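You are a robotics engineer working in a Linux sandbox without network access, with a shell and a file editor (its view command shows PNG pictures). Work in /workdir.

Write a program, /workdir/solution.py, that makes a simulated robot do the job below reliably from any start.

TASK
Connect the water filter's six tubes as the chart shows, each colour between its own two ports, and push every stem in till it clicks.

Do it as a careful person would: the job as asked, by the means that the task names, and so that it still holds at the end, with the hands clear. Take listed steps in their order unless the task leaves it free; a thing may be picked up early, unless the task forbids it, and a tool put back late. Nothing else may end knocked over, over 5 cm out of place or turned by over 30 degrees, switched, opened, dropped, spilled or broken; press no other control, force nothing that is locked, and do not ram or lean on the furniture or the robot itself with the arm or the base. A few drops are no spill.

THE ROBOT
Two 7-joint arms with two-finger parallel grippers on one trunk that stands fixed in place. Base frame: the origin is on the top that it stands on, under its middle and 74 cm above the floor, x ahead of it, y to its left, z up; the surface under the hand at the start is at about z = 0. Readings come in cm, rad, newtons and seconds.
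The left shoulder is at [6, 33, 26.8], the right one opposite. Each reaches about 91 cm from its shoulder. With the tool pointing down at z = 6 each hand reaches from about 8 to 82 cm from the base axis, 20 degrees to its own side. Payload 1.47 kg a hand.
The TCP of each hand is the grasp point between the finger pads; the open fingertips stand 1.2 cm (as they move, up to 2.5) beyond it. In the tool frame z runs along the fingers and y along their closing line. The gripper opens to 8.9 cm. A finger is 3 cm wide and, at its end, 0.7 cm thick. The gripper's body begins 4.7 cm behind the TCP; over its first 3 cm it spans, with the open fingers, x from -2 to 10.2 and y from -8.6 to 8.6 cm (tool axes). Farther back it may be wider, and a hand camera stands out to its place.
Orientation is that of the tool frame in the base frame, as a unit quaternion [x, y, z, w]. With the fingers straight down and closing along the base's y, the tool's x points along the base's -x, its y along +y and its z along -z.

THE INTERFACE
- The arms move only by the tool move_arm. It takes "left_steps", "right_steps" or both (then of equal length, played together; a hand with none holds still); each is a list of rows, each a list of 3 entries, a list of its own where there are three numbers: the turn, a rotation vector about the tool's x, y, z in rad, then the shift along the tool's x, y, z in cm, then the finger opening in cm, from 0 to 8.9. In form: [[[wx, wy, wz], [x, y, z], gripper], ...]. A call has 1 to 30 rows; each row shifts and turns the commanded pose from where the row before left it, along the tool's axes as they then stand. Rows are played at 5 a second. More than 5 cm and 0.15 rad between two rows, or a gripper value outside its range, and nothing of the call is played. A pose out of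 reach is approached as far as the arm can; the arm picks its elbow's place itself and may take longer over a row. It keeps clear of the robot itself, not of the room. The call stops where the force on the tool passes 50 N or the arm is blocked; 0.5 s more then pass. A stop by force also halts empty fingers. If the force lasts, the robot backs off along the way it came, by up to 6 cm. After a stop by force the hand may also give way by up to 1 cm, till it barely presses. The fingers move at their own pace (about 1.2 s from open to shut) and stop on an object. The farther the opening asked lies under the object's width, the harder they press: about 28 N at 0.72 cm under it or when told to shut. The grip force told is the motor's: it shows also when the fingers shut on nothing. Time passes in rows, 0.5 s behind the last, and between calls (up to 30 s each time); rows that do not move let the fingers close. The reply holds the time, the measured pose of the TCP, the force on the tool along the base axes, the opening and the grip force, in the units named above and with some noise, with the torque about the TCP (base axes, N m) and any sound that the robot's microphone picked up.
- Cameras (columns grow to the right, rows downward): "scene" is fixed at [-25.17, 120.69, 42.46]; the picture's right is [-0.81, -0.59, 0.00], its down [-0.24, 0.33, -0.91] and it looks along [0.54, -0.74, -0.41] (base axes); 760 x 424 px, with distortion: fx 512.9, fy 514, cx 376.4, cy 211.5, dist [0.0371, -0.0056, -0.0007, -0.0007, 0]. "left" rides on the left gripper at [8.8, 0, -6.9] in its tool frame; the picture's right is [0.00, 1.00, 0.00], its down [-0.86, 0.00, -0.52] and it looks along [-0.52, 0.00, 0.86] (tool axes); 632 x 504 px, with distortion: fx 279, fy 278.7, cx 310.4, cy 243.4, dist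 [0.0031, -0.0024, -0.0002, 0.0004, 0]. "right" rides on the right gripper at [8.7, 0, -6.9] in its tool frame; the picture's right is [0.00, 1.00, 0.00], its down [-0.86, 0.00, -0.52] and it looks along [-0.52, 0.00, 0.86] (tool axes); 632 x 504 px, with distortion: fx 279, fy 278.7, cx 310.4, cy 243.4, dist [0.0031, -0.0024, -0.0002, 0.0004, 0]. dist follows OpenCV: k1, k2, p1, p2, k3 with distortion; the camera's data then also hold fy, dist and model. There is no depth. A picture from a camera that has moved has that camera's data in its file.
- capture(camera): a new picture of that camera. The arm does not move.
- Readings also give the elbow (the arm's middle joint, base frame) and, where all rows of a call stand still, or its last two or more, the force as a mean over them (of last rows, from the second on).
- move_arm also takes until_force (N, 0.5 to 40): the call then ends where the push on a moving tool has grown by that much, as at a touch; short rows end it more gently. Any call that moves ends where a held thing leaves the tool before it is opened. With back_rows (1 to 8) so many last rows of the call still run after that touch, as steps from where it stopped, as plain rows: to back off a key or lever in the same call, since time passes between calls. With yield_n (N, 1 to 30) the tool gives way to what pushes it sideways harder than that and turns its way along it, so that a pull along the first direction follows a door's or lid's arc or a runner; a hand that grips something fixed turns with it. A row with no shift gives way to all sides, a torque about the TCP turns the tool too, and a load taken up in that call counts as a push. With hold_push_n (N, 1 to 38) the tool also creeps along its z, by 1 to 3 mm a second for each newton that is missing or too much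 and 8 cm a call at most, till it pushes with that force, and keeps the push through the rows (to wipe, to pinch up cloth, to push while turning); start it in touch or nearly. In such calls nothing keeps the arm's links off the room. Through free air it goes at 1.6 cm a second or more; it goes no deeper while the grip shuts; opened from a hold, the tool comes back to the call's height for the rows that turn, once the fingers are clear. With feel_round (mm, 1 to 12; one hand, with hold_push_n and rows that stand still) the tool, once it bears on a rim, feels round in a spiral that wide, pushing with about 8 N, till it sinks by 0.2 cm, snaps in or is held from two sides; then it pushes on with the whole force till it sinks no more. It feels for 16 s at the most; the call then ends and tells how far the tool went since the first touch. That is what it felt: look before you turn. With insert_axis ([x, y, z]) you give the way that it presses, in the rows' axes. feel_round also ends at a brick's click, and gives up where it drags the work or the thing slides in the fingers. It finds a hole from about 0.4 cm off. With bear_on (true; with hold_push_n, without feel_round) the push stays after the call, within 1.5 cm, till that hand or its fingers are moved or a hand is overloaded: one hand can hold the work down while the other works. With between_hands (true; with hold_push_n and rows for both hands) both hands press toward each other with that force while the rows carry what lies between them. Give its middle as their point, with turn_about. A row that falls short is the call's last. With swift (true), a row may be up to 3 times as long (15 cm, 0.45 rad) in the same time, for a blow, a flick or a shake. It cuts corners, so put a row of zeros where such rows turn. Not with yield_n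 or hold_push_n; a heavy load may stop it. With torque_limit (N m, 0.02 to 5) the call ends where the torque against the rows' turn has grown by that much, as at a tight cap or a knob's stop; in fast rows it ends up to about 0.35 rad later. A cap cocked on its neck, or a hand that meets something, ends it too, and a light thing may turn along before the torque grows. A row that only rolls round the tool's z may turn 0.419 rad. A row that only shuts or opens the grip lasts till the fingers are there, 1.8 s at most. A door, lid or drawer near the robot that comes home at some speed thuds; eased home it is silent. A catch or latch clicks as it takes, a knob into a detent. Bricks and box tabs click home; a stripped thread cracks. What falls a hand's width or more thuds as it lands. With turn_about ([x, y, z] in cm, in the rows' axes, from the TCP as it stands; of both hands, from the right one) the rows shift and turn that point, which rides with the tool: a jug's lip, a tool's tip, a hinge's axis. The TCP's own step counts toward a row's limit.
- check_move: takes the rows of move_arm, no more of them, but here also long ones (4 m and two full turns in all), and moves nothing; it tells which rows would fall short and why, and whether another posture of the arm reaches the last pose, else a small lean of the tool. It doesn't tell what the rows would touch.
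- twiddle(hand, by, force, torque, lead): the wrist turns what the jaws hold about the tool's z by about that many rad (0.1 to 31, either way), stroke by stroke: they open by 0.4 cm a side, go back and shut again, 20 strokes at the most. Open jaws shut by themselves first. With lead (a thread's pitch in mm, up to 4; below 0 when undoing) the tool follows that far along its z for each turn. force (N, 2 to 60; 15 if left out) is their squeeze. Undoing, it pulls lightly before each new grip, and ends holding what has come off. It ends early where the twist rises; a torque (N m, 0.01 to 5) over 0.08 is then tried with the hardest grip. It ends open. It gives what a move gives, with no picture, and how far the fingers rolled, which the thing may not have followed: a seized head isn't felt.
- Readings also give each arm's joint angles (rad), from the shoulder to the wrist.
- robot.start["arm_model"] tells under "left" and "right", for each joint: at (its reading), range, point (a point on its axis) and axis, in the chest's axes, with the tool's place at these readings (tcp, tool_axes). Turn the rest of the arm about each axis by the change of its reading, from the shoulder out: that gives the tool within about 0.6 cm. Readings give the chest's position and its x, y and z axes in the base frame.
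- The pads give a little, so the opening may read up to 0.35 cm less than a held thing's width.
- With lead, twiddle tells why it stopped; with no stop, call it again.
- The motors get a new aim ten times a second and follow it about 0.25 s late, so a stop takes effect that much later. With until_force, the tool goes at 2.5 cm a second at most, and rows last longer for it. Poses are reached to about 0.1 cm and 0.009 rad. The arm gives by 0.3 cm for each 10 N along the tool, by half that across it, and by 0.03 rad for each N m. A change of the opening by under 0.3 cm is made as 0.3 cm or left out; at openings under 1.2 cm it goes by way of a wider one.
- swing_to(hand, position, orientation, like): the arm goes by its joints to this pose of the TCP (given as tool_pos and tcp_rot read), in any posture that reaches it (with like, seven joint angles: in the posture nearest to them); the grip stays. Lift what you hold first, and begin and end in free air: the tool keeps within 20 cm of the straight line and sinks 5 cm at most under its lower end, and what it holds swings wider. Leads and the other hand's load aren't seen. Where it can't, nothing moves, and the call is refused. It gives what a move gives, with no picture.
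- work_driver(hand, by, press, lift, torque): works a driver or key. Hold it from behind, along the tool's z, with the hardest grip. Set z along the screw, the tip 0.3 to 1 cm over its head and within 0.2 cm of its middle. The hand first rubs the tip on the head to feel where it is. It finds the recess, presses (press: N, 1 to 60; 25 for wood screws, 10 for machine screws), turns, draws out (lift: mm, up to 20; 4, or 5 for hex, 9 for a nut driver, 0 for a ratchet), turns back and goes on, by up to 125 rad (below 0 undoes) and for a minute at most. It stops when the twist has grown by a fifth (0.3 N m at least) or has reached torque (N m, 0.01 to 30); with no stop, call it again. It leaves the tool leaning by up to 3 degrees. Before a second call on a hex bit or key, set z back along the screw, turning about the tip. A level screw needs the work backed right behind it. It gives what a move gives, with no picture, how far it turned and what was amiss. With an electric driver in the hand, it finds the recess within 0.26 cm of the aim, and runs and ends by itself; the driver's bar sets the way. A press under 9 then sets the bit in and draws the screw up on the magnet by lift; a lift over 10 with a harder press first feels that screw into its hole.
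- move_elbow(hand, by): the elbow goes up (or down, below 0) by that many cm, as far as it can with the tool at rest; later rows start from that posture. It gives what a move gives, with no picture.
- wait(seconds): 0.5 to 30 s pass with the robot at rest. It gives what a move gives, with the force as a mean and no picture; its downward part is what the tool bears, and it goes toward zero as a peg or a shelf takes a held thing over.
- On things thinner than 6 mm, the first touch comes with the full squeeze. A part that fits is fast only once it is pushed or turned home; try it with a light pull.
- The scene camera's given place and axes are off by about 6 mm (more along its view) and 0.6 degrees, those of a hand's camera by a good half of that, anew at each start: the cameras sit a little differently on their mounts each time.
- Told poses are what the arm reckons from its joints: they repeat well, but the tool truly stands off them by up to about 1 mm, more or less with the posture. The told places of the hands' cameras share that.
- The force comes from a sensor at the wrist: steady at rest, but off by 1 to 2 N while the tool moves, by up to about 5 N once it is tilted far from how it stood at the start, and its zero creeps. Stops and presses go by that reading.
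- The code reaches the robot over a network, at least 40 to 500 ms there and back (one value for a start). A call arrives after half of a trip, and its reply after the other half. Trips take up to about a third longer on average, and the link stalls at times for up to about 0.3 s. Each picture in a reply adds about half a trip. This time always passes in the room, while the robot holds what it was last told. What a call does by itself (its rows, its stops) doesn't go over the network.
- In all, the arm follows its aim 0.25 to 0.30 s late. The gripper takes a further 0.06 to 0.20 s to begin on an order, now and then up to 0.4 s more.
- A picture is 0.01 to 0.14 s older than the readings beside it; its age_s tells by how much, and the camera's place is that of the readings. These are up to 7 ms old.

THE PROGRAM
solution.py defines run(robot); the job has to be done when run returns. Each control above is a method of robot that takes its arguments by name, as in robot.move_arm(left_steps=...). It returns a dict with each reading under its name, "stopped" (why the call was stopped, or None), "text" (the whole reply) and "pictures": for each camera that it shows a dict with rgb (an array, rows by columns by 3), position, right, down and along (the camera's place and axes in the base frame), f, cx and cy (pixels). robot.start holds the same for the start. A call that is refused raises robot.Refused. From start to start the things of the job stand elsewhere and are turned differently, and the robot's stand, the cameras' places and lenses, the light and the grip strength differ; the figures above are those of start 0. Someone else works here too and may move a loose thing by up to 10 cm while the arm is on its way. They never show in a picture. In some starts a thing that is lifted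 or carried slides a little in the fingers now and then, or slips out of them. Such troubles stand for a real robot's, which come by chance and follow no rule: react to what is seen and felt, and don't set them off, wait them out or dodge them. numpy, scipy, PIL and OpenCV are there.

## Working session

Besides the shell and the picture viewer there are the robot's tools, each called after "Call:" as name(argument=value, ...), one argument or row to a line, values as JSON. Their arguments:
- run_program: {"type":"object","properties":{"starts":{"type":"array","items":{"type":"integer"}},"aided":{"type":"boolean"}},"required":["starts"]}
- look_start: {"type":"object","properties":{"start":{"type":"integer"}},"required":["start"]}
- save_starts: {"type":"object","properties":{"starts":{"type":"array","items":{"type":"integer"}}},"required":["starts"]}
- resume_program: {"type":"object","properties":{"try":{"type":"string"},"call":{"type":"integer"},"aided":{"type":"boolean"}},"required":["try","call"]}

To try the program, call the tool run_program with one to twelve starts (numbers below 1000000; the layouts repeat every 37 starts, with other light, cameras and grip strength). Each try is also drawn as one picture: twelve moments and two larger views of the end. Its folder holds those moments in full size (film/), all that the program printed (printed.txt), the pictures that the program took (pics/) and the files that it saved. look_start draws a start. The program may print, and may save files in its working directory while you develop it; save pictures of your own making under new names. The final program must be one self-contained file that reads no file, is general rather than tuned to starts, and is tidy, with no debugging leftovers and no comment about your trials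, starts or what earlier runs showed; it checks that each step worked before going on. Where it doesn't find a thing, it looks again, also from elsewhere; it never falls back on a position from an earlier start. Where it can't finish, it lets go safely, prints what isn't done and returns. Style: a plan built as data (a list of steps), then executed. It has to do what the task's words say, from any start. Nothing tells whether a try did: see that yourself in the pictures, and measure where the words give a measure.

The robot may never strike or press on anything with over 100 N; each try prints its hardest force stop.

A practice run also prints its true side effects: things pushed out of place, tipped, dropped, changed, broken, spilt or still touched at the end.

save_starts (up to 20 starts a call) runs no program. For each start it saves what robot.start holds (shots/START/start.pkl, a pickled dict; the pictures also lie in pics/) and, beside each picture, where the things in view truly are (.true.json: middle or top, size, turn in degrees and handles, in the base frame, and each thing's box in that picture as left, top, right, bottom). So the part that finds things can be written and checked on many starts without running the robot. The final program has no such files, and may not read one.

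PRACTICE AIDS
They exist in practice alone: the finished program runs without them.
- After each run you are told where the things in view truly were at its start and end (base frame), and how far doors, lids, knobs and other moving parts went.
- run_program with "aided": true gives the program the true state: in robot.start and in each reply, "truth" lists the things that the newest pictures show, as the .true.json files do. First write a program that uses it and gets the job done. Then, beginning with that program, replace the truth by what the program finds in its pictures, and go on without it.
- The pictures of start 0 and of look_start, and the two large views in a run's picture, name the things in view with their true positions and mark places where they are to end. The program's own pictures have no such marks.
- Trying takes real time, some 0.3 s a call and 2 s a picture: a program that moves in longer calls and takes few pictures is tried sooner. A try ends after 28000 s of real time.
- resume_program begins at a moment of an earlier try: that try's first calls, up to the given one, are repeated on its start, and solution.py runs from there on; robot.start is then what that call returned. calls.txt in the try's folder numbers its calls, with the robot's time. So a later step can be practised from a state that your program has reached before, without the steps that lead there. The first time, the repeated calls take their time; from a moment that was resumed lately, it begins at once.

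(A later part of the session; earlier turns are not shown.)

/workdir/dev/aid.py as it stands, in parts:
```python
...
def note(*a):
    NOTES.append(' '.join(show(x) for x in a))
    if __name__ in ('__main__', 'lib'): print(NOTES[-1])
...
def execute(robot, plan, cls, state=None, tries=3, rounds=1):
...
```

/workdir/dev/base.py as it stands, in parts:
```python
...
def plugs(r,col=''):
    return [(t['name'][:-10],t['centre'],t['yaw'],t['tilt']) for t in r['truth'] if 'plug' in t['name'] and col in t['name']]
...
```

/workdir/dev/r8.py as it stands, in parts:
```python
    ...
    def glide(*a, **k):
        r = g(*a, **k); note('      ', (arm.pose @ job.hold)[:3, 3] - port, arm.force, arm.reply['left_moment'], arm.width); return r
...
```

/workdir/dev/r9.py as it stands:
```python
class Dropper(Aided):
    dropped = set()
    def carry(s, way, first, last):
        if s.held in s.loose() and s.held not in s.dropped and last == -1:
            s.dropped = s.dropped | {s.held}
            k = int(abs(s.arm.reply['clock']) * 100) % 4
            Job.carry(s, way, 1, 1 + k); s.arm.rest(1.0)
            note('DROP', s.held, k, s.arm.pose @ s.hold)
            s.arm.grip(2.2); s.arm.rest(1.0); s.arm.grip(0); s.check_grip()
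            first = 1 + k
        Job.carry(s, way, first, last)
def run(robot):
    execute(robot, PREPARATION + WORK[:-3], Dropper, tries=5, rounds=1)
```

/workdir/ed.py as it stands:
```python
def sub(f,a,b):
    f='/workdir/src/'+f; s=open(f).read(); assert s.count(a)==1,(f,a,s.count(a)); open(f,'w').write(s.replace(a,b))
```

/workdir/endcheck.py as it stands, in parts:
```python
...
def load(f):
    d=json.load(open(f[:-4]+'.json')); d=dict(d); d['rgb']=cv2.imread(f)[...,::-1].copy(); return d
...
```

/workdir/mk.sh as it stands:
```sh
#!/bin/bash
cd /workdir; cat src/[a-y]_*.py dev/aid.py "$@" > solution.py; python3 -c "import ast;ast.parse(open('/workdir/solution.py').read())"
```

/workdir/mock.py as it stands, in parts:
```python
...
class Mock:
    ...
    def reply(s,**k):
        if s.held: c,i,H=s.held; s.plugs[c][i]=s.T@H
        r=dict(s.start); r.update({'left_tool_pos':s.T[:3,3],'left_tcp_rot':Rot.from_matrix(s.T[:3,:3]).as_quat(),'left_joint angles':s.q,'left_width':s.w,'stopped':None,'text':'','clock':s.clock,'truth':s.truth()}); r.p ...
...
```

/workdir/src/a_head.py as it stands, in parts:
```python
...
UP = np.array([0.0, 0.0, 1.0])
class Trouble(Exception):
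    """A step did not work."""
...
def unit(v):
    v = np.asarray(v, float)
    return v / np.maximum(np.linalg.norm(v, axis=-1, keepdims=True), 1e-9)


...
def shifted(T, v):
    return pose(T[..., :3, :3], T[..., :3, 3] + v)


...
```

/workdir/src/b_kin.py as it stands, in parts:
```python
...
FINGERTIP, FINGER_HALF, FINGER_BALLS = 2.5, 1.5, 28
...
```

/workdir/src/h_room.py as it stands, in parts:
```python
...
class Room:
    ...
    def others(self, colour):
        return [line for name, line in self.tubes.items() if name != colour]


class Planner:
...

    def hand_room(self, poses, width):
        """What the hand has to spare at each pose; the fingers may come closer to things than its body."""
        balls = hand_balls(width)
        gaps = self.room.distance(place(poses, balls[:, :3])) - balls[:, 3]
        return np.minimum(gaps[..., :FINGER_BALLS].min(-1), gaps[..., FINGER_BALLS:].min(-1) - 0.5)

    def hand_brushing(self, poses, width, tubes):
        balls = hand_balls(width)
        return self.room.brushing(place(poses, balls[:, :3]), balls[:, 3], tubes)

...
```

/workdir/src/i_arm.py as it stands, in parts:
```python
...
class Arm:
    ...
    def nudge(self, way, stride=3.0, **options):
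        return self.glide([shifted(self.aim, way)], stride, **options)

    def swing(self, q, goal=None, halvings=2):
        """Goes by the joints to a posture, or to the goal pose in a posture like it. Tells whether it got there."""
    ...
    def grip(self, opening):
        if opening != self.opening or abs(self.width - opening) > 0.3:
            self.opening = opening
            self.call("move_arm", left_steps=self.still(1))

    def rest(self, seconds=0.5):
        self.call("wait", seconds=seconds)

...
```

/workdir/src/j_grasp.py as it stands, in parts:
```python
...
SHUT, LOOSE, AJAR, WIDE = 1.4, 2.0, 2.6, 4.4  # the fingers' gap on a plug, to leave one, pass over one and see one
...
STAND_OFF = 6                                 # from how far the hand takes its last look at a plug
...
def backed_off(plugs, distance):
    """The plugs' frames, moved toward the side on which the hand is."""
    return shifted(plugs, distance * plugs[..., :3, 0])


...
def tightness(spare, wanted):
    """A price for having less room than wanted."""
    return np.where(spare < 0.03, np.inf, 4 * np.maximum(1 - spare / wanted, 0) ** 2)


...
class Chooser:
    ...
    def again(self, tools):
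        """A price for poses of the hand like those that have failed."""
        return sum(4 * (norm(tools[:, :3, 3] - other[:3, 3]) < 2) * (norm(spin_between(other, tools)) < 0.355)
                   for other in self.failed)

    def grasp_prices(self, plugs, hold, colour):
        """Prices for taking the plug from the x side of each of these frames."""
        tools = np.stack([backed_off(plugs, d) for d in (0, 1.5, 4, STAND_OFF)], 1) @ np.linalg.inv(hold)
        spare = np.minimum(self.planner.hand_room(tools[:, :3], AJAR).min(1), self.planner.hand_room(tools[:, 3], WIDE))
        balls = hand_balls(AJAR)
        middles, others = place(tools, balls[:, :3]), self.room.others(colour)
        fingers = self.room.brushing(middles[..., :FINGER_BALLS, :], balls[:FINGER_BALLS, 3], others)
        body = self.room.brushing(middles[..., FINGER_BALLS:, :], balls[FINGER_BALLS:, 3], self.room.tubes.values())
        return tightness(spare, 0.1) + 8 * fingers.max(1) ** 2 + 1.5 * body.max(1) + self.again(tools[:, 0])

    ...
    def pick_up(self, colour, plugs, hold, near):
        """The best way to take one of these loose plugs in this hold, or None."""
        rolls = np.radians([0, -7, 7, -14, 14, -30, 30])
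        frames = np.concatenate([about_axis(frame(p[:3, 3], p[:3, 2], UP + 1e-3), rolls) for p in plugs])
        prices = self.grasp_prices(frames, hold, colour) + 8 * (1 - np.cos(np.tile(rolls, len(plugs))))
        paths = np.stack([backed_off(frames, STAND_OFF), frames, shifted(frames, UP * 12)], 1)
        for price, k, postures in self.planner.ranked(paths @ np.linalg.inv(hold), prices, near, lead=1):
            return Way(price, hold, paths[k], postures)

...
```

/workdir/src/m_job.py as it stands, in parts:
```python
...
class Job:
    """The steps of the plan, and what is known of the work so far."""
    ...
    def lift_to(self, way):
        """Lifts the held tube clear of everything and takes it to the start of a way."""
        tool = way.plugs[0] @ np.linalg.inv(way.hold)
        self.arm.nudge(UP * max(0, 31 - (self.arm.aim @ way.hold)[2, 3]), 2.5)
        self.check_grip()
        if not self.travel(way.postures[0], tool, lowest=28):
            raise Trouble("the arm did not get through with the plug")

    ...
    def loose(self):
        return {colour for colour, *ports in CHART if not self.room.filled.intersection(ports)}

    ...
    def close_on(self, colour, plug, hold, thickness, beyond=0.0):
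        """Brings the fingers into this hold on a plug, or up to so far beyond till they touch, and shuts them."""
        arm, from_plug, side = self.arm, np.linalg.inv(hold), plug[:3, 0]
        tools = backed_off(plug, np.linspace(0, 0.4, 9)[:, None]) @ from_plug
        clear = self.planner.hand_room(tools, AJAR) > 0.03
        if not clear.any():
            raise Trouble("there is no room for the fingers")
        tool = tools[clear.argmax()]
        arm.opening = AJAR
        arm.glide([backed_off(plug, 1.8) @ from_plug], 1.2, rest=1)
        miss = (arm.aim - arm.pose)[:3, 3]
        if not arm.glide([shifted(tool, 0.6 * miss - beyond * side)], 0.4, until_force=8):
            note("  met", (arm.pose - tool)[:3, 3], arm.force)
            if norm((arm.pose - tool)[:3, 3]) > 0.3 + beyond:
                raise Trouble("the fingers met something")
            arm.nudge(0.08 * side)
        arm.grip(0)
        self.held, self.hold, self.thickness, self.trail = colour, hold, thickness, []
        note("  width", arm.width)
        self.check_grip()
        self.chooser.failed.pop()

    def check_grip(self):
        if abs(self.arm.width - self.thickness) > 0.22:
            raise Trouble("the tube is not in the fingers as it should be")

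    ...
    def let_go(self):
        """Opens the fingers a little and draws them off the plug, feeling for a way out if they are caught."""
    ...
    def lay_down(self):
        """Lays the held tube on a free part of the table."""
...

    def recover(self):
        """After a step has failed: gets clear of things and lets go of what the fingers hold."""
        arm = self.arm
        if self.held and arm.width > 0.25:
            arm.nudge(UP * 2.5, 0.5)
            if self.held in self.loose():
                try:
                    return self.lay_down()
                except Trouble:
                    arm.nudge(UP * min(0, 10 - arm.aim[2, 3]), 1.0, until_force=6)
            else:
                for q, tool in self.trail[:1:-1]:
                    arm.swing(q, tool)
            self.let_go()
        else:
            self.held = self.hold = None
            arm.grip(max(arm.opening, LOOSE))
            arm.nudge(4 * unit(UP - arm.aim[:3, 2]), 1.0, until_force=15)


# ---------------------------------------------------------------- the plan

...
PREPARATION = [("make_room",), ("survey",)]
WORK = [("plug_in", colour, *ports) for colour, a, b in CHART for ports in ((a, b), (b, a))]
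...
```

```bash
cd /workdir && export OMP_NUM_THREADS=1 OPENBLAS_NUM_THREADS=1 && python3 - <<'E'
from ed import sub
sub('h_room.py','''    def hand_room(self, poses, width):
        """What the hand has to spare at each pose; the fingers may come closer to things than its body."""''','''    def hand_room(self, poses, width, margin=0.5):
        """What the hand has to spare at each pose; its body keeps a margin that the fingers need not."""''')
sub('h_room.py','''gaps[..., FINGER_BALLS:].min(-1) - 0.5)''','''gaps[..., FINGER_BALLS:].min(-1) - margin)''')
sub('j_grasp.py','''        return tightness(spare, 0.1) + 8 * fingers.max(1) ** 2 + 1.5 * body.max(1) + self.again(tools[:, 0])''',
'''        price = tightness(spare, 0.1) + 1.5 * (self.planner.hand_room(tools[:, 0], AJAR, margin=1.2) < 0)
        return price + 8 * fingers.max(1) ** 2 + 1.5 * body.max(1) + self.again(tools[:, 0])''')
sub('j_grasp.py','''        paths = np.stack([backed_off(frames, STAND_OFF), frames, shifted(frames, UP * 12)], 1)
''','''        rising = shifted(frames[:, None], UP * np.arange(4, 20, 1.5)[:, None]) @ np.linalg.inv(hold)
        prices += 8 * self.planner.hand_brushing(rising, SHUT, self.room.others(colour)).max(1)
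        paths = np.stack([backed_off(frames, STAND_OFF), frames, shifted(frames, UP * 12)], 1)
''')
sub('m_job.py','''        tool = way.plugs[0] @ np.linalg.inv(way.hold)
        self.arm.nudge(UP * max(0, 31 - (self.arm.aim @ way.hold)[2, 3]), 2.5)
        self.check_grip()
''','''        arm, start, tool = self.arm, self.arm.aim, way.plugs[0] @ np.linalg.inv(way.hold)
        arm.nudge(UP * max(0, 31 - (start @ way.hold)[2, 3]), 0.6, until_force=9)
        self.check_grip()
        if arm.reply["stopped"]:
            self.chooser.failed.append(start)
            arm.glide([start], 0.6, until_force=6)
            self.let_go()
            raise Trouble("something holds the tube down")
''')
sub('m_job.py','''        tools = backed_off(plug, np.linspace(0, 0.4, 9)[:, None]) @ from_plug
        clear = self.planner.hand_room(tools, AJAR) > 0.03
        if not clear.any():
            raise Trouble("there is no room for the fingers")
        tool = tools[clear.argmax()]
''','''        tools = backed_off(plug, np.linspace(0, 0.4, 9)[:, None]) @ from_plug
        clear = self.planner.hand_room(tools, AJAR, margin=0.1) > 0.03
        if not clear.any():
            raise Trouble("there is no room for the fingers")
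        tool = tools[clear.argmax()]
''')
sub('m_job.py','''        self.held, self.hold, self.thickness, self.trail = colour, hold, thickness, []
        note("  width", arm.width)''','''        self.held, self.hold, self.thickness, self.trail = colour, np.linalg.inv(tool) @ plug, thickness, []
        note("  width", arm.width, "backed", 0.05 * clear.argmax())''')
E
grep -n "until_force" src/*.py | cut -c1-160; grep -n "" runs/031_start400/calls.txt | sed -n 36,50p | cut -c1-200; python3 - <<'E'
import pickle
L=pickle.load(open('/workdir/runs/031_start400/log.pkl','rb'))
seen=set()
for n,name,k,r,p in L:
    if 'until_force' in k:
        key=(k['until_force'],str(r['stopped'])[:60])
        if key not in seen: seen.add(key); print(n,len(k['left_steps']),key,r['text'][:200].replace('\n',' | '))
E
```

```text
src/k_push.py:109:            arm.nudge(0.6 * miss - 1.3 * UP, 0.05, until_force=4.5)
src/m_job.py:122:        arm.nudge(UP * max(0, 31 - (start @ way.hold)[2, 3]), 0.6, until_force=9)
src/m_job.py:126:            arm.glide([start], 0.6, until_force=6)
src/m_job.py:296:            self.arm.glide(way.plugs[2:] @ np.linalg.inv(way.hold), 0.5, 0.06, until_force=5)
src/m_job.py:332:        if not arm.glide([shifted(tool, 0.6 * miss - beyond * side)], 0.4, until_force=8):
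src/m_job.py:367:        if not arm.glide(way_out, 0.5, until_force=8):
src/m_job.py:370:                arm.nudge(4 * way, 0.5, until_force=6)
src/m_job.py:394:                    arm.nudge(UP * min(0, 10 - arm.aim[2, 3]), 1.0, until_force=6)
src/m_job.py:402:            arm.nudge(4 * unit(UP - arm.aim[:3, 2]), 1.0, until_force=15)
36:36 63.3 s capture
37:37 65.3 s move_arm
38:38 66.9 s move_arm
39:39 68.4 s move_arm
40:40 68.5 s capture
41:41 71.8 s move_arm
42:42 74.8 s swing_to
43:43 76.4 s wait
44:44 77.7 s move_arm
45:45 79.3 s wait
46:46 80.5 s move_arm
47:47 81.8 s move_arm
48:48 84.0 s move_arm
49:49 85.3 s move_arm
50:50 87.8 s swing_to
38 5 (8, 'None') clock: 66.9 | left_tool_pos: [24.55, 89.49, 2.73] | left_tcp_rot: [0.028, 0.882, 0.014, -0.471] | left_wrist_force: [-2.2, -2.1, 3.3] | left_moment: [0.15, -0.59, -0.27] | left_width: 2.64 | left_grip_force: 0.0 | 
48 5 (15, 'None') clock: 84.0 | left_tool_pos: [33.44, 49.52, 42.25] | left_tcp_rot: [0.498, 0.866, 0.024, -0.044] | left_wrist_force: [-0.3, 0.2, -0.1] | left_moment: [-0.03, -0.04, 0.0] | left_width: 2.01 | left_grip_force: 0.1 | 
113 27 (4.5, 'stopped in row 13 (left hand): the force on the tool changed') clock: 223.5 | left_tool_pos: [21.68, 45.98, 10.92] | left_tcp_rot: [0.477, 0.829, -0.146, 0.254] | left_wrist_force: [0.0, 0.8, 0.9] | left_moment: [-0.06, 0.04, -0.04] | left_width: 1.4 | left_grip_force: 27.4 | 
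115 27 (4.5, 'stopped in row 22 (left hand): the force on the tool changed') clock: 229.7 | left_tool_pos: [21.49, 46.1, 10.42] | left_tcp_rot: [0.48, 0.827, -0.147, 0.253] | left_wrist_force: [0.5, 0.7, 1.0] | left_moment: [-0.1, 0.03, -0.04] | left_width: 1.4 | left_grip_force: 28.2 | lef
192 27 (4.5, 'stopped in row 26 (left hand): the force on the tool changed') clock: 346.4 | left_tool_pos: [22.57, 54.37, 9.96] | left_tcp_rot: [0.562, -0.561, 0.43, 0.43] | left_wrist_force: [-1.2, 0.3, 2.7] | left_moment: [0.39, -0.07, 0.19] | left_width: 1.4 | left_grip_force: 28.0 | lef
256 27 (4.5, 'stopped in row 16 (left hand): the force on the tool changed') clock: 455.9 | left_tool_pos: [40.73, 37.14, 10.52] | left_tcp_rot: [0.843, 0.485, -0.2, 0.116] | left_wrist_force: [-0.6, -1.0, 2.1] | left_moment: [0.28, -0.11, -0.02] | left_width: 1.36 | left_grip_force: 27.7
258 27 (4.5, 'stopped in row 15 (left hand): the force on the tool changed') clock: 460.8 | left_tool_pos: [40.69, 37.03, 10.52] | left_tcp_rot: [0.841, 0.486, -0.206, 0.117] | left_wrist_force: [-0.6, -0.8, 2.4] | left_moment: [0.29, -0.12, -0.02] | left_width: 1.36 | left_grip_force: 27
268 27 (4.5, 'stopped in row 14 (left hand): the force on the tool changed') clock: 485.1 | left_tool_pos: [40.8, 37.18, 10.51] | left_tcp_rot: [0.843, 0.485, -0.202, 0.115] | left_wrist_force: [-0.4, -0.8, 2.4] | left_moment: [0.28, -0.12, -0.03] | left_width: 1.36 | left_grip_force: 27.
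270 27 (4.5, 'stopped in row 25 (left hand): the force on the tool changed') clock: 492.0 | left_tool_pos: [40.91, 37.41, 9.97] | left_tcp_rot: [0.84, 0.488, -0.203, 0.118] | left_wrist_force: [-0.2, -0.7, 1.8] | left_moment: [0.32, -0.14, -0.01] | left_width: 1.36 | left_grip_force: 27.2
330 27 (4.5, 'stopped in row 11 (left hand): the force on the tool changed') clock: 591.5 | left_tool_pos: [27.32, 26.37, 10.52] | left_tcp_rot: [0.61, 0.604, 0.363, -0.362] | left_wrist_force: [-1.6, 3.1, -0.7] | left_moment: [-0.05, -0.11, -0.25] | left_width: 1.4 | left_grip_force: 27.
332 27 (4.5, 'None') clock: 598.8 | left_tool_pos: [27.2, 25.98, 9.71] | left_tcp_rot: [0.605, 0.608, 0.365, -0.363] | left_wrist_force: [-2.7, 2.5, 2.2] | left_moment: [0.0, -0.03, -0.2] | left_width: 1.4 | left_grip_force: 27.7 | lef
405 27 (4.5, 'stopped in row 21 (left hand): the force on the tool changed') clock: 733.3 | left_tool_pos: [40.76, 43.95, 10.03] | left_tcp_rot: [0.826, 0.479, -0.257, 0.148] | left_wrist_force: [-0.5, -0.9, 1.6] | left_moment: [0.4, -0.09, -0.07] | left_width: 1.4 | left_grip_force: 28.0
468 27 (4.5, 'stopped in row 18 (left hand): the force on the tool changed') clock: 835.7 | left_tool_pos: [22.15, 36.24, 10.62] | left_tcp_rot: [0.482, 0.831, -0.139, 0.239] | left_wrist_force: [1.5, -0.6, 0.7] | left_moment: [-0.17, 0.13, -0.07] | left_width: 1.4 | left_grip_force: 27.8
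584 27 (4.5, 'stopped in row 12 (left hand): the force on the tool changed') clock: 1037.6 | left_tool_pos: [40.22, 48.31, 10.65] | left_tcp_rot: [0.758, 0.583, -0.234, 0.176] | left_wrist_force: [-0.3, -0.7, 1.8] | left_moment: [0.27, -0.02, -0.03] | left_width: 1.36 | left_grip_force: 2
776 27 (4.5, 'stopped in row 20 (left hand): the force on the tool changed') clock: 1365.6 | left_tool_pos: [40.35, 62.61, 9.91] | left_tcp_rot: [0.758, 0.582, -0.235, 0.18] | left_wrist_force: [0.0, -1.5, 1.4] | left_moment: [0.19, 0.01, -0.03] | left_width: 1.36 | left_grip_force: 27.6 | 
923 7 (8, 'stopped in row 7 (left hand): the force on the tool changed ') clock: 1606.2 | left_tool_pos: [32.99, 53.06, 8.98] | left_tcp_rot: [0.947, -0.321, 0.015, 0.006] | left_wrist_force: [0.0, 0.0, 0.0] | left_moment: [-0.03, 0.1, 0.01] | left_width: 2.57 | left_grip_force: 0.7 | le
```

```bash
cd /workdir && export OMP_NUM_THREADS=1 OPENBLAS_NUM_THREADS=1 && python3 - <<'E'
from ed import sub
sub('m_job.py','''        arm.nudge(UP * max(0, 31 - (start @ way.hold)[2, 3]), 0.6, until_force=9)
        self.check_grip()
        if arm.reply["stopped"]:
            self.chooser.failed.append(start)
            arm.glide([start], 0.6, until_force=6)
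''','''        arm.nudge(UP, 1.0)
        self.check_grip()
        arm.nudge(UP * max(0, 31 - (arm.aim @ way.hold)[2, 3]), 1.2, until_force=9)
        self.check_grip()
        if arm.reply["stopped"]:
            self.chooser.failed.append(start)
            arm.glide([shifted(start, 0.5 * UP)], 1.2)
''')
E
sed -n 115,135p src/m_job.py; python3 final.py; ./mk.sh dev/r9.py
```

```text
                self.chooser.failed.append(way.plugs[-1] @ np.linalg.inv(way.hold))
                raise Trouble("something holds the plug back")
            self.check_grip()

    def lift_to(self, way):
        """Lifts the held tube clear of everything and takes it to the start of a way."""
        arm, start, tool = self.arm, self.arm.aim, way.plugs[0] @ np.linalg.inv(way.hold)
        arm.nudge(UP, 1.0)
        self.check_grip()
        arm.nudge(UP * max(0, 31 - (arm.aim @ way.hold)[2, 3]), 1.2, until_force=9)
        self.check_grip()
        if arm.reply["stopped"]:
            self.chooser.failed.append(start)
            arm.glide([shifted(start, 0.5 * UP)], 1.2)
            self.let_go()
            raise Trouble("something holds the tube down")
        if not self.travel(way.postures[0], tool, lowest=28):
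            raise Trouble("the arm did not get through with the plug")

    # ---- looking

unused top set()
undefined set()
lines 1841 long []
```

```bash
cd /workdir && export OMP_NUM_THREADS=1 OPENBLAS_NUM_THREADS=1 && python3 - <<'E'
s=open('src/m_job.py').read()
i=s.index('    def recover(self):'); j=s.index('# ---------------------------------------------------------------- the plan')
s=s[:i]+'''    def holding(self):
        return self.held is not None and self.arm.width > 0.25

    def recover(self):
        """After a step has failed: gets clear of things and lets go of what the fingers hold."""
        arm = self.arm
        if self.holding() and self.held in self.loose():
            arm.nudge(UP * 2.5, 0.5)
            with suppress(Trouble):
                return self.lay_down()
            if self.holding():
                arm.nudge(UP * min(0, 10 - arm.aim[2, 3]), 1.0, until_force=6)
        elif self.holding():
            arm.nudge(UP * 2.5, 0.5)
            for q, tool in self.trail[:1:-1]:
                arm.swing(q, tool)
        if self.holding():
            self.let_go()
        else:
            self.held = self.hold = None
            arm.grip(max(arm.opening, LOOSE))
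            arm.nudge(4 * unit(UP - arm.aim[:3, 2]), 1.0, until_force=15)


'''+s[j:]
open('src/m_job.py','w').write(s)
E
cat > dev/r9.py <<'E'
class Dropper(Aided):
    dropped = set()
    def carry(s, way, first, last):
        key = (s.held, s.held in s.loose())
        if key not in s.dropped and last == -1:
            s.dropped = s.dropped | {key}
            r = np.random.default_rng(int(s.arm.reply['clock'] * 10))
            k = int(r.integers(0, 4 if key[1] else 30))
            if k < len(way.plugs) - first:
                Job.carry(s, way, first, first + k); s.arm.rest(1.0)
                note('DROP', s.held, k, s.arm.pose @ s.hold)
                s.arm.grip(2.2); s.arm.rest(1.0); s.arm.grip(0); s.check_grip()
                first = first + k
        Job.carry(s, way, first, last)
def run(robot):
    execute(robot, PREPARATION + WORK[:-3], Dropper, tries=5, rounds=1)
E
python3 final.py; ./mk.sh dev/r9.py
```

```text
unused top set()
undefined set()
lines 1845 long []
```

Call:
run_program(
  starts=[421,426,431,436,441],
  aided=true,
)

```text
start 421: the program ran to its end; ended at 3251 s after 1552 calls; force stops 0; side effects: none; picture: runs/032_start421/film.png
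truly, at the start (base frame, cm): red tube middle [22.7, 77.7, 0.4]; red stem plug middle [10.8, 73.1, 0.7], turned 111.0 degrees; red stem plug middle [34.5, 82.3, 0.7], turned 111.0 degrees; yellow tube middle [37.1, 9.2, 0.5]; yellow stem plug middle [26.6, 11.0, 0.7], turned 80.0 degrees; yellow stem plug middle [47.7, 7.3, 0.7], turned 80.0 degrees; green tube middle [38.7, 88.8, 0.5]; green stem plug middle [28.1, 90.0, 0.7], turned 84.0 degrees; green stem plug middle [49.4, 87.7, 0.7], turned 84.0 degrees; blue tube middle [38.1, 17.5, 0.4]; blue stem plug middle [23.4, 19.0, 0.7], turned 85.0 degrees; blue stem plug middle [52.6, 15.4, 0.7], turned 81.0 degrees; black tube middle [36.5, 80.9, 0.8]; black stem plug middle [22.0, 83.1, 0.7], turned 73.0 degrees; black stem plug middle [51.2, 80.5, 0.7], turned 91.0 degrees; white tube middle [27.5, 12.7, 0.4]
truly, at the end (base frame, cm): red tube middle [34.6, 56.0, 1.8]; red stem plug middle [22.3, 58.8, 1.9], turned -100.0 degrees; red stem plug middle [45.5, 50.0, 1.9], turned 150.0 degrees; yellow tube middle [44.7, 69.0, 1.3]; yellow stem plug middle [45.8, 58.6, 0.7], turned 10.0 degrees; yellow stem plug middle [48.9, 77.5, 0.8], turned -53.0 degrees; green tube middle [22.7, 48.6, 12.5]; green stem plug middle [22.6, 53.0, 6.8], turned 168.0 degrees; green stem plug middle [22.6, 44.2, 6.8], turned -151.0 degrees; blue tube middle [31.2, 38.6, 13.1]; blue stem plug middle [22.6, 35.4, 6.8], turned -26.0 degrees; blue stem plug middle [39.8, 42.1, 6.8], turned -115.0 degrees; black tube middle [38.5, 36.8, 13.0]; black stem plug middle [39.8, 46.3, 6.8], turned 119.0 degrees; black stem plug middle [37.2, 27.5, 6.8], turned -142.0 degrees; white tube middle [33.5, 31.2, 12.7]
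filled 9 clock 3251.0 ['green/membrane in: the tube is not in the fingers as it should be', 'white/polisher out: the tube is not in the fingers as it should be', 'blue/membrane pure: the tube is not in the fingers as it should be', 'black/membrane waste: the tube is not in the fingers as it should be', 'yellow/sediment out: the tube is not in the fingers as it should be', 'yellow/carbon in: the tube is not in the fingers as it should be', 'yellow/carbon in: the free plug is not seen', 'yellow/carbon in: the free plug is not seen', 'yellow/carbon in: the free plug is not seen', 'yellow/carbon in: the free plug is not seen', 'red/sediment in: the tube is not in the fingers as it should be', 'red/sediment in: the tube is not seen', 'red/sediment in: the tube is not seen', 'red/sediment in: the tube is not seen', 'red/sediment in: the tube is not seen', 'red/supply: the tube is not seen', 'red/supply: the tube is not seen', 'red/supply: the tube is not seen', 'red/supply: the tube is not seen', 'red/supply: the tube is not seen']

start 426: the program ran to its end; ended at 2240 s after 1322 calls; force stops 0; side effects: none; picture: runs/032_start426/film.png
truly, at the start (base frame, cm): red tube middle [23.5, 79.2, 0.8]; red stem plug middle [11.4, 82.9, 0.7], turned 75.0 degrees; red stem plug middle [35.3, 74.4, 0.7], turned 62.0 degrees; yellow tube middle [28.3, 8.5, 0.5]; yellow stem plug middle [38.9, 9.6, 0.7], turned 96.0 degrees; green tube middle [29.9, 86.0, 0.5]; green stem plug middle [19.2, 85.5, 0.7], turned 93.0 degrees; green stem plug middle [40.6, 86.5, 0.7], turned 93.0 degrees; blue tube middle [29.7, 19.8, 0.4]; blue stem plug middle [15.0, 20.2, 0.7], turned 89.0 degrees; blue stem plug middle [44.4, 19.4, 0.7], turned 88.0 degrees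; black tube middle [36.0, 79.5, 0.4]; black stem plug middle [21.4, 78.2, 0.7], turned 96.0 degrees; black stem plug middle [50.7, 80.5, 0.7], turned 93.0 degrees; white tube middle [27.8, 13.0, 0.4]; white stem plug middle [40.5, 13.2, 0.7], turned 91.0 degrees
truly, at the end (base frame, cm): red tube middle [28.5, 64.2, 12.8]; red stem plug middle [34.2, 68.5, 6.8], turned 35.0 degrees; red stem plug middle [22.6, 60.5, 6.8], turned -121.0 degrees; yellow tube middle [42.1, 61.9, 1.9]; yellow stem plug middle [46.3, 71.0, 1.0], turned 163.0 degrees; green tube middle [22.5, 48.7, 12.5]; green stem plug middle [22.6, 44.2, 6.8], turned -165.0 degrees; green stem plug middle [22.6, 53.0, 6.8], turned 174.0 degrees; blue tube middle [31.1, 38.8, 13.2]; blue stem plug middle [22.6, 35.4, 6.8], turned 157.0 degrees; blue stem plug middle [39.7, 42.1, 6.8], turned 149.0 degrees; black tube middle [38.5, 36.9, 13.0]; black stem plug middle [37.2, 27.6, 6.8], turned 9.0 degrees; black stem plug middle [39.8, 46.3, 6.8], turned -35.0 degrees; white tube middle [33.5, 31.6, 12.7]; white stem plug middle [39.7, 35.4, 6.8], turned 159.0 degrees
filled 11 clock 2240.2 ['green/membrane in: the tube is not in the fingers as it should be', 'white/polisher out: the tube is not in the fingers as it should be', 'white/faucet: the stem went down beside the port', 'blue/membrane pure: the tube is not in the fingers as it should be', 'black/membrane waste: the tube is not in the fingers as it should be', 'black/drain: the tube is not in the fingers as it should be', 'yellow/sediment out: the tube is not in the fingers as it should be', 'yellow/carbon in: the tube is not in the fingers as it should be', 'yellow/carbon in: the free plug is not seen', 'yellow/carbon in: the free plug is not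 seen', 'yellow/carbon in: the free plug is not seen', 'yellow/carbon in: the free plug is not seen', 'red/sediment in: the tube is not in the fingers as it should be', 'red/sediment in: the tube is not in the fingers as it should be']

start 431: the program ran to its end; ended at 2491 s after 1411 calls; force stops 0; side effects: none; picture: runs/032_start431/film.png
truly, at the start (base frame, cm): red tube middle [37.2, 78.3, 0.9]; red stem plug middle [27.4, 86.3, 0.7], turned -129.0 degrees; red stem plug middle [47.8, 71.2, 0.7], turned -124.0 degrees; yellow tube middle [25.2, 10.1, 0.5]; yellow stem plug middle [35.9, 9.4, 0.7], turned 86.0 degrees; green tube middle [40.1, 86.8, 0.5]; green stem plug middle [29.6, 88.7, 0.7], turned 78.0 degrees; green stem plug middle [50.7, 85.4, 0.7], turned 84.0 degrees; blue tube middle [45.9, 19.5, 0.4]; blue stem plug middle [31.2, 20.0, 0.7], turned 88.0 degrees; blue stem plug middle [60.5, 19.0, 0.7], turned 88.0 degrees; black tube middle [30.5, 77.5, 0.4]; black stem plug middle [15.8, 77.0, 0.7], turned 94.0 degrees; black stem plug middle [45.2, 77.3, 0.7], turned 87.0 degrees; white tube middle [19.3, 18.4, 0.4]; white stem plug middle [31.3, 14.5, 0.7], turned 72.0 degrees
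truly, at the end (base frame, cm): red tube middle [37.9, 64.8, 16.8]; red stem plug middle [34.2, 68.5, 6.8], turned -69.0 degrees; red stem plug middle [46.3, 57.7, 22.0], turned -107.0 degrees; yellow stem plug middle [35.5, 78.7, 0.7], turned 57.0 degrees; green tube middle [28.5, 37.8, 6.6]; green stem plug middle [35.6, 30.1, 4.8], turned 59.0 degrees; green stem plug middle [21.5, 45.9, 6.9], turned 39.0 degrees; blue tube middle [31.2, 38.7, 13.2]; blue stem plug middle [39.8, 42.1, 6.8], turned 104.0 degrees; blue stem plug middle [22.6, 35.4, 6.8], turned 132.0 degrees; black tube middle [38.4, 36.9, 13.1]; black stem plug middle [39.8, 46.3, 6.8], turned -22.0 degrees; black stem plug middle [37.2, 27.5, 6.8], turned -43.0 degrees; white tube middle [33.5, 32.7, 14.6]; white stem plug middle [25.0, 29.4, 11.2], turned -9.0 degrees; white stem plug middle [39.8, 35.4, 6.8], turned -134.0 degrees
truly, parts that move: light switch rocker turns from -7 (shut) to 7 (open) degrees: 7 at the start, 7 to 7 on the way, 7 at the end
filled 9 clock 2491.3 ['green/membrane in: the tube is not in the fingers as it should be', 'green/carbon out: the tube is not in the fingers as it should be', 'green/carbon out: the free plug is not seen', 'green/carbon out: the free plug is not seen', 'green/carbon out: the free plug is not seen', 'green/carbon out: the free plug is not seen', 'white/polisher out: the tube is not in the fingers as it should be', 'white/polisher out: the plug is not where it was', 'white/polisher out: there is no way to take the tube', 'blue/membrane pure: the tube is not in the fingers as it should be', 'black/membrane waste: the bore was not found', 'black/drain: something holds the plug back', 'yellow/sediment out: the tube is not in the fingers as it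 should be', 'yellow/carbon in: the tube is not in the fingers as it should be', 'yellow/carbon in: the tube is not in the fingers as it should be', 'yellow/carbon in: the free plug is not seen', 'yellow/carbon in: the free plug is not seen', 'yellow/carbon in: the free plug is not seen', 'red/sediment in: the fingers met something', 'red/sediment in: the fingers met something', 'red/sediment in: the fingers met something', 'red/sediment in: the fingers met something', 'red/sediment in: the fingers met something', 'red/supply: the tube is not in the fingers as it should be']

start 436: the program ran to its end; ended at 2449 s after 1374 calls; force stops 3, the hardest at 71 N; side effects: none; picture: runs/032_start436/film.png
truly, at the start (base frame, cm): red tube middle [42.2, 87.6, 0.5]; red stem plug middle [29.5, 87.6, 0.7], turned 90.0 degrees; red stem plug middle [54.9, 87.4, 0.7], turned 90.0 degrees; yellow tube middle [33.3, 8.5, 0.5]; yellow stem plug middle [43.6, 11.4, 0.7], turned 106.0 degrees; green tube middle [33.0, 89.4, 0.5]; green stem plug middle [22.3, 88.4, 0.7], turned 96.0 degrees; green stem plug middle [43.6, 90.4, 0.7], turned 95.0 degrees; blue tube middle [25.7, 21.6, 0.4]; blue stem plug middle [40.3, 19.9, 0.7], turned 83.0 degrees; black tube middle [39.0, 78.7, 0.4]; black stem plug middle [25.1, 74.2, 0.7], turned 110.0 degrees; black stem plug middle [53.2, 82.7, 0.7], turned 105.0 degrees; white tube middle [39.9, 17.3, 0.4]; white stem plug middle [27.2, 15.8, 0.7], turned 97.0 degrees; white stem plug middle [52.5, 18.8, 0.7], turned 97.0 degrees
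truly, at the end (base frame, cm): red tube middle [28.3, 64.6, 12.8]; red stem plug middle [34.2, 68.5, 6.8], turned 59.0 degrees; red stem plug middle [22.6, 60.5, 6.8], turned 77.0 degrees; yellow tube middle [39.5, 53.2, 17.5]; yellow stem plug middle [39.8, 53.0, 6.8], turned 166.0 degrees; yellow stem plug middle [38.9, 52.9, 28.2], turned 166.0 degrees; green tube middle [22.7, 48.6, 12.5]; green stem plug middle [22.6, 44.2, 6.8], turned 34.0 degrees; green stem plug middle [22.6, 53.0, 6.8], turned -18.0 degrees; blue tube middle [31.2, 38.8, 13.2]; blue stem plug middle [39.8, 42.1, 6.8], turned 131.0 degrees; blue stem plug middle [22.6, 35.4, 6.8], turned 80.0 degrees; black tube middle [35.3, 39.0, 12.8]; black stem plug middle [39.8, 46.3, 6.8], turned -146.0 degrees; black stem plug middle [29.2, 28.1, 7.7], turned 100.0 degrees; white tube middle [42.7, 53.1, 1.3]
filled 10 clock 2449.1 ['green/membrane in: the tube is not in the fingers as it should be', 'green/membrane in: the plug is not where it was', 'white/polisher out: the tube is not in the fingers as it should be', 'white/faucet: the bore was not found', 'blue/membrane pure: the tube is not in the fingers as it should be', 'blue/polisher in: the plug is slipping out of the fingers', 'black/membrane waste: the tube is not in the fingers as it should be', 'black/drain: something holds the plug back', 'black/drain: something is caught between the fingers', 'black/drain: something is caught between the fingers', 'black/drain: something is caught between the fingers', 'black/drain: something is caught between the fingers', 'yellow/sediment out: something is caught between the fingers', 'yellow/sediment out: something is caught between the fingers', 'yellow/sediment out: something is caught between the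 fingers', 'yellow/sediment out: something is caught between the fingers', 'yellow/sediment out: something is caught between the fingers', 'yellow/carbon in: something is caught between the fingers', 'yellow/carbon in: something is caught between the fingers', 'yellow/carbon in: the tube is not in the fingers as it should be', 'red/sediment in: something is caught between the fingers', 'red/sediment in: the tube is not in the fingers as it should be', 'red/supply: the plug is slipping out of the fingers', 'red/supply: the free plug could not be taken where it hung']

start 441: the program ran to its end; ended at 1527 s after 908 calls; force stops 1, the hardest at 55 N; side effects: ro white tube is still touched; picture: runs/032_start441/film.png
truly, at the start (base frame, cm): red tube middle [29.1, 81.8, 0.4]; red stem plug middle [16.4, 81.7, 0.7], turned 90.0 degrees; red stem plug middle [41.8, 81.9, 0.7], turned 90.0 degrees; yellow tube middle [24.2, 9.6, 0.5]; yellow stem plug middle [34.9, 10.2, 0.7], turned 93.0 degrees; green tube middle [36.7, 88.6, 0.5]; green stem plug middle [26.1, 90.2, 0.7], turned 81.0 degrees; green stem plug middle [47.2, 87.0, 0.7], turned 81.0 degrees; blue tube middle [29.7, 19.9, 0.4]; blue stem plug middle [44.3, 20.8, 0.7], turned 93.0 degrees; black tube middle [39.2, 76.4, 0.4]; black stem plug middle [24.6, 77.8, 0.7], turned 85.0 degrees; black stem plug middle [53.9, 75.0, 0.7], turned 85.0 degrees; white tube middle [35.6, 16.5, 0.4]; white stem plug middle [22.9, 16.6, 0.7], turned 90.0 degrees; white stem plug middle [48.3, 16.5, 0.7], turned 90.0 degrees
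truly, at the end (base frame, cm): red tube middle [29.1, 81.8, 0.4]; red stem plug middle [16.4, 81.7, 0.7], turned 90.0 degrees; red stem plug middle [41.8, 81.9, 0.7], turned 90.0 degrees; yellow tube middle [24.2, 9.6, 0.5]; yellow stem plug middle [13.6, 9.1, 0.7], turned 93.0 degrees; yellow stem plug middle [34.9, 10.1, 0.7], turned 93.0 degrees; green tube middle [22.8, 48.5, 12.5]; green stem plug middle [22.6, 53.0, 6.8], turned 149.0 degrees; green stem plug middle [22.6, 44.2, 6.8], turned -126.0 degrees; blue tube middle [31.2, 38.6, 13.2]; blue stem plug middle [22.6, 35.4, 6.8], turned 117.0 degrees; blue stem plug middle [39.8, 42.1, 6.8], turned 140.0 degrees; black tube middle [34.6, 39.1, 12.7]; black stem plug middle [39.8, 46.3, 6.8], turned 120.0 degrees; black stem plug middle [27.1, 29.4, 7.3], turned 159.0 degrees; white tube middle [32.7, 31.6, 13.2]
filled 7 clock 1527.1 ['green/membrane in: the tube is not in the fingers as it should be', 'green/carbon out: the tube is not in the fingers as it should be', 'white/polisher out: the tube is not in the fingers as it should be', 'white/faucet: the stem went down beside the port', 'blue/membrane pure: the tube is not in the fingers as it should be', 'blue/polisher in: the stem went down beside the port', 'black/membrane waste: the tube is not in the fingers as it should be', 'black/drain: something holds the plug back', 'black/drain: something is caught between the fingers', 'black/drain: something is caught between the fingers', 'black/drain: something is caught between the fingers', 'black/drain: something is caught between the fingers', 'yellow/sediment out: something is caught between the fingers', 'yellow/sediment out: something is caught between the fingers', 'yellow/sediment out: something is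 caught between the fingers', 'yellow/sediment out: something is caught between the fingers', 'yellow/sediment out: something is caught between the fingers', 'yellow/carbon in: something is caught between the fingers', 'yellow/carbon in: something is caught between the fingers', 'yellow/carbon in: something is caught between the fingers', 'yellow/carbon in: something is caught between the fingers', 'yellow/carbon in: something is caught between the fingers', 'red/sediment in: something is caught between the fingers', 'red/sediment in: something is caught between the fingers', 'red/sediment in: something is caught between the fingers', 'red/sediment in: something is caught between the fingers', 'red/sediment in: something is caught between the fingers', 'red/supply: something is caught between the fingers', 'red/supply: something is caught between the fingers', 'red/supply: something is caught between the fingers', 'red/supply: something is caught between the fingers', 'red/supply: something is caught between the fingers']
```

```bash
cd /workdir; for r in 421 426 431 436 441; do echo "#### $r"; grep -n -E "DROP|pop|CAUGHT|STOPPED|beside|slipping|holds the|not found" runs/032_start$r/notes.txt | cut -c1-120 | head -24; done
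```

```text
#### 421
26:DROP green 0 <[32.59 50.94 33.2 ] z az120 pol140 x az120>
204:DROP white 2 <[39.89 35.47 15.24] z az40 pol179 x az60>
349:DROP blue 1 <[39.89 42.18 25.23] z az-28 pol179 x az60>
458:DROP black 0 <[39.85 46.43 33.29] z az90 pol139 x az90>
599:DROP yellow 3 <[39.87 60.6   7.75] z az-31 pol179 x az75>
648:DROP yellow 10 <[40.13 48.69 14.38] z az-89 pol127 x az176>
650:HEARD 970 pop
697:DROP red 1 <[22.62 60.56 25.24] z az66 pol179 x az150>
#### 426
20:DROP green 3 <[22.71 44.3   7.73] z az143 pol179 x az120>
172:DROP white 0 <[39.97 35.44 33.22] z az60 pol140 x az60>
218:DROP white 4 <[26.73 21.93 17.85] z az-135 pol106 x az-64>
238:TROUBLE 312 the stem went down beside the port
281:DROP blue 1 <[40.03 42.16 25.23] z az51 pol179 x az60>
408:DROP black 3 <[39.93 46.39  7.72] z az8 pol179 x az75>
475:DROP black 3 <[36.05 24.93  8.92] z az-101 pol138 x az-65>
520:DROP yellow 2 <[39.9  60.56 15.26] z az-36 pol179 x az75>
593:DROP yellow 7 <[39.68 48.35 20.17] z az-91 pol92 x az179>
595:HEARD 1004 pop
653:DROP red 1 <[22.68 60.57 25.24] z az-160 pol179 x az150>
#### 431
28:DROP green 0 <[32.71 50.84 33.22] z az121 pol139 x az120>
193:DROP green 6 <[22.12 55.9  23.15] z az92 pol75 x az-16>
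196:HEARD 198 pop
247:DROP white 0 <[39.95 35.37 33.22] z az-60 pol139 x az-60>
554:DROP blue 2 <[39.97 42.08 15.29] z az51 pol179 x az60>
654:DROP blue 6 <[24.2  30.85 13.72] z az-146 pol144 x az131>
688:DROP black 3 <[40.01 46.31  7.76] z az-66 pol179 x az60>
703:TROUBLE 835 the bore was not found
743:TROUBLE 908 something holds the plug back
744:HEARD 909 pop
786:DROP yellow 2 <[39.97 60.51 15.24] z az125 pol179 x az75>
856:DROP yellow 4 <[43.76 51.89 25.82] z az-69 pol55 x az78>
859:HEARD 1143 pop
980:DROP red 1 <[34.47 68.54 25.24] z az50 pol179 x az120>
#### 436
25:DROP green 3 <[22.72 44.16  7.77] z az145 pol179 x az120>
254:DROP white 1 <[39.9  35.41 25.3 ] z az153 pol179 x az60>
301:DROP white 5 <[23.92 25.62 17.53] z az-152 pol115 x az-68>
316:TROUBLE 391 the bore was not found
367:DROP blue 2 <[39.91 42.1  15.25] z az-32 pol179 x az60>
476:DROP blue 13 <[22.96 34.72  8.4 ] z az-156 pol175 x az137>
493:TROUBLE 700 the plug is slipping out of the fingers
532:DROP black 2 <[39.9  46.26 15.26] z az44 pol179 x az75>
621:STOPPED 915 swing_to stopped (left hand): the force on the tool passed its limit at 54 N (the readings are from afte
622:TROUBLE 915 something holds the plug back
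623:STOPPED 916 move_arm stopped in row 5 (left hand): the force on the tool passed its limit at 60 N (the readings are 
624:  CAUGHT [ 1.2 -1.5 -7.8] stopped in row 2 (left hand): the force on the tool changed by as much as was asked; the c
656:HEARD 952 pop
660:STOPPED 956 swing_to stopped (left hand): the force on the tool passed its limit at 71 N (the readings are from afte
661:HEARD 957 pop
673:DROP yellow 0 <[50.18 59.02 33.28] z az-75 pol140 x az-75>
741:DROP red 3 <[22.72 60.46  7.77] z az138 pol179 x az150>
810:DROP red 0 <[40.45 53.12 22.17] z az-23 pol79 x az67>
829:TROUBLE 1283 the plug is slipping out of the fingers
#### 441
27:DROP green 2 <[25.46 46.22 15.28] z az-44 pol179 x az120>
163:DROP green 13 <[22.37 54.2   9.3 ] z az91 pol167 x az59>
206:DROP white 2 <[39.73 35.45 15.25] z az51 pol179 x az60>
270:DROP white 4 <[25.39 22.99 17.51] z az-141 pol109 x az-64>
288:TROUBLE 384 the stem went down beside the port
331:DROP blue 1 <[39.72 42.13 25.23] z az114 pol179 x az60>
397:DROP blue 6 <[20.64 34.1   8.39] z az-155 pol149 x az-101>
403:TROUBLE 608 the stem went down beside the port
441:DROP black 0 <[39.67 46.38 33.25] z az75 pol139 x az75>
531:TROUBLE 830 something holds the plug back
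532:STOPPED 831 move_arm stopped in row 3 (left hand): the force on the tool passed its limit at 55 N (the readings are 
533:  CAUGHT [ 1.5 -1.7 -6.8] stopped in row 2 (left hand): the force on the tool changed by as much as was asked; the c
```

```bash
cd /workdir && grep -v -E "candidate|^    \[|twist" runs/032_start421/notes.txt | grep -A32 -E "^first yellow" | tail -n +8 | cut -c1-200 | tail -42
```

```text
== plug_in yellow sediment out carbon in at call 846 clock 1860.50 real 3994.27
  loose yellow 0.31 <[39.78 61.    6.11] z az125 pol166 x az121>
first yellow sediment out 0.18 0.15 <[0.29 0.   4.69] z az0 pol26 x az0> <[39.78 61.    6.11] z az125 pol166 x az125> <[39.84 60.6   4.64] z az-180 pol180 x az75> [ 0.95 -0.77 -1.67  2.25 -0.66  0.95 
  last look <[39.82 60.69  6.15] z az135 pol170 x az125> 0.61 0.62 [0.47 0.5 ] moved [-0.27 -0.15 -0.08]
  width 1.40 backed 0.00
  TRUE in hand tip [-0.14 -0.13  0.26] ang [ 0.14 -1.97] w 1.40
  held 0.00   TRUE in hand tip [-0.12 -0.04  0.2 ] ang [-0.9  -1.83] w 1.40
  probe [-0.08  0.   -0.  ] -> [-0.04  0.06 -0.33] [1.4 1.  0.9]
  push 0.33 [-0.31  0.06  2.84]  1.40
  push 0.52 [-0.22 -0.07  3.02]  1.40
  push 0.72 [-0.46 -0.01  3.63]  1.40
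  push 0.84 [-0.43  0.36  5.88]  1.40
  push 0.93 [-0.43  0.82  8.03]  1.40
  push 1.07 [-1.12  0.47  9.63]  1.40
HEARD 920 snap
  push 1.31 [0.31 1.42 8.93] snap 1.40
  more 1.35 [-1.21  0.47 11.08]
  more 1.36 [-1.02  1.28 14.47]
  more 1.36 [-1.86  1.   16.89]
== plug_in yellow carbon in sediment out at call 926 clock 2026.90 real 4284.48
  free yellow <[41.4  61.75 30.3 ] z az26 pol7 x az90> 0.54 [0.59 0.68] 1 24.40
second yellow carbon in 3.64 <[-3.13  0.    3.26] z az180 pol62 x az-180> <[41.4  61.75 30.3 ] z az26 pol7 x az176> <[39.85 53.1   4.64] z az47 pol180 x az165> [-1.23  0.2  -0.06  2.65  1.92  1.86  0.
  across <[41.2  62.1  30.36] z az60 pol8 x az176> 0.70 drift 0.00 0.06
  last look <[41.28 61.82 30.34] z az38 pol6 x az176> 0.41 0.43 [0.71 0.57 0.67] moved [ 0.11 -0.07 -0.05]
  width 1.36 backed 0.00
  TRUE in hand tip [-0.12  0.19 -0.03] ang [-1.66  2.51] w 1.36
DROP yellow 10 <[40.13 48.69 14.38] z az-89 pol127 x az176>
TROUBLE 961 the tube is not in the fingers as it should be
HEARD 970 pop
HEARD 971 thud
== plug_in yellow carbon in sediment out at call 972 clock 2108.50 real 4432.69
  free yellow <[34.01 64.7  29.78] z az171 pol22 x az92> 0.16 [0.42 0.06] 1 32.44
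  free yellow <[38.1  55.85 29.06] z az-155 pol17 x az86> 0.13 [0.16 0.23 0.23] 0 32.40
  free yellow <[37.96 57.08 28.92] z az-166 pol17 x az88> 0.13 [0.2  0.22 0.14] 0 34.11
  free yellow <[33.17 61.66 28.3 ] z az141 pol32 x az55> 0.14 [0.07 0.2  0.4 ] 0 29.74
```

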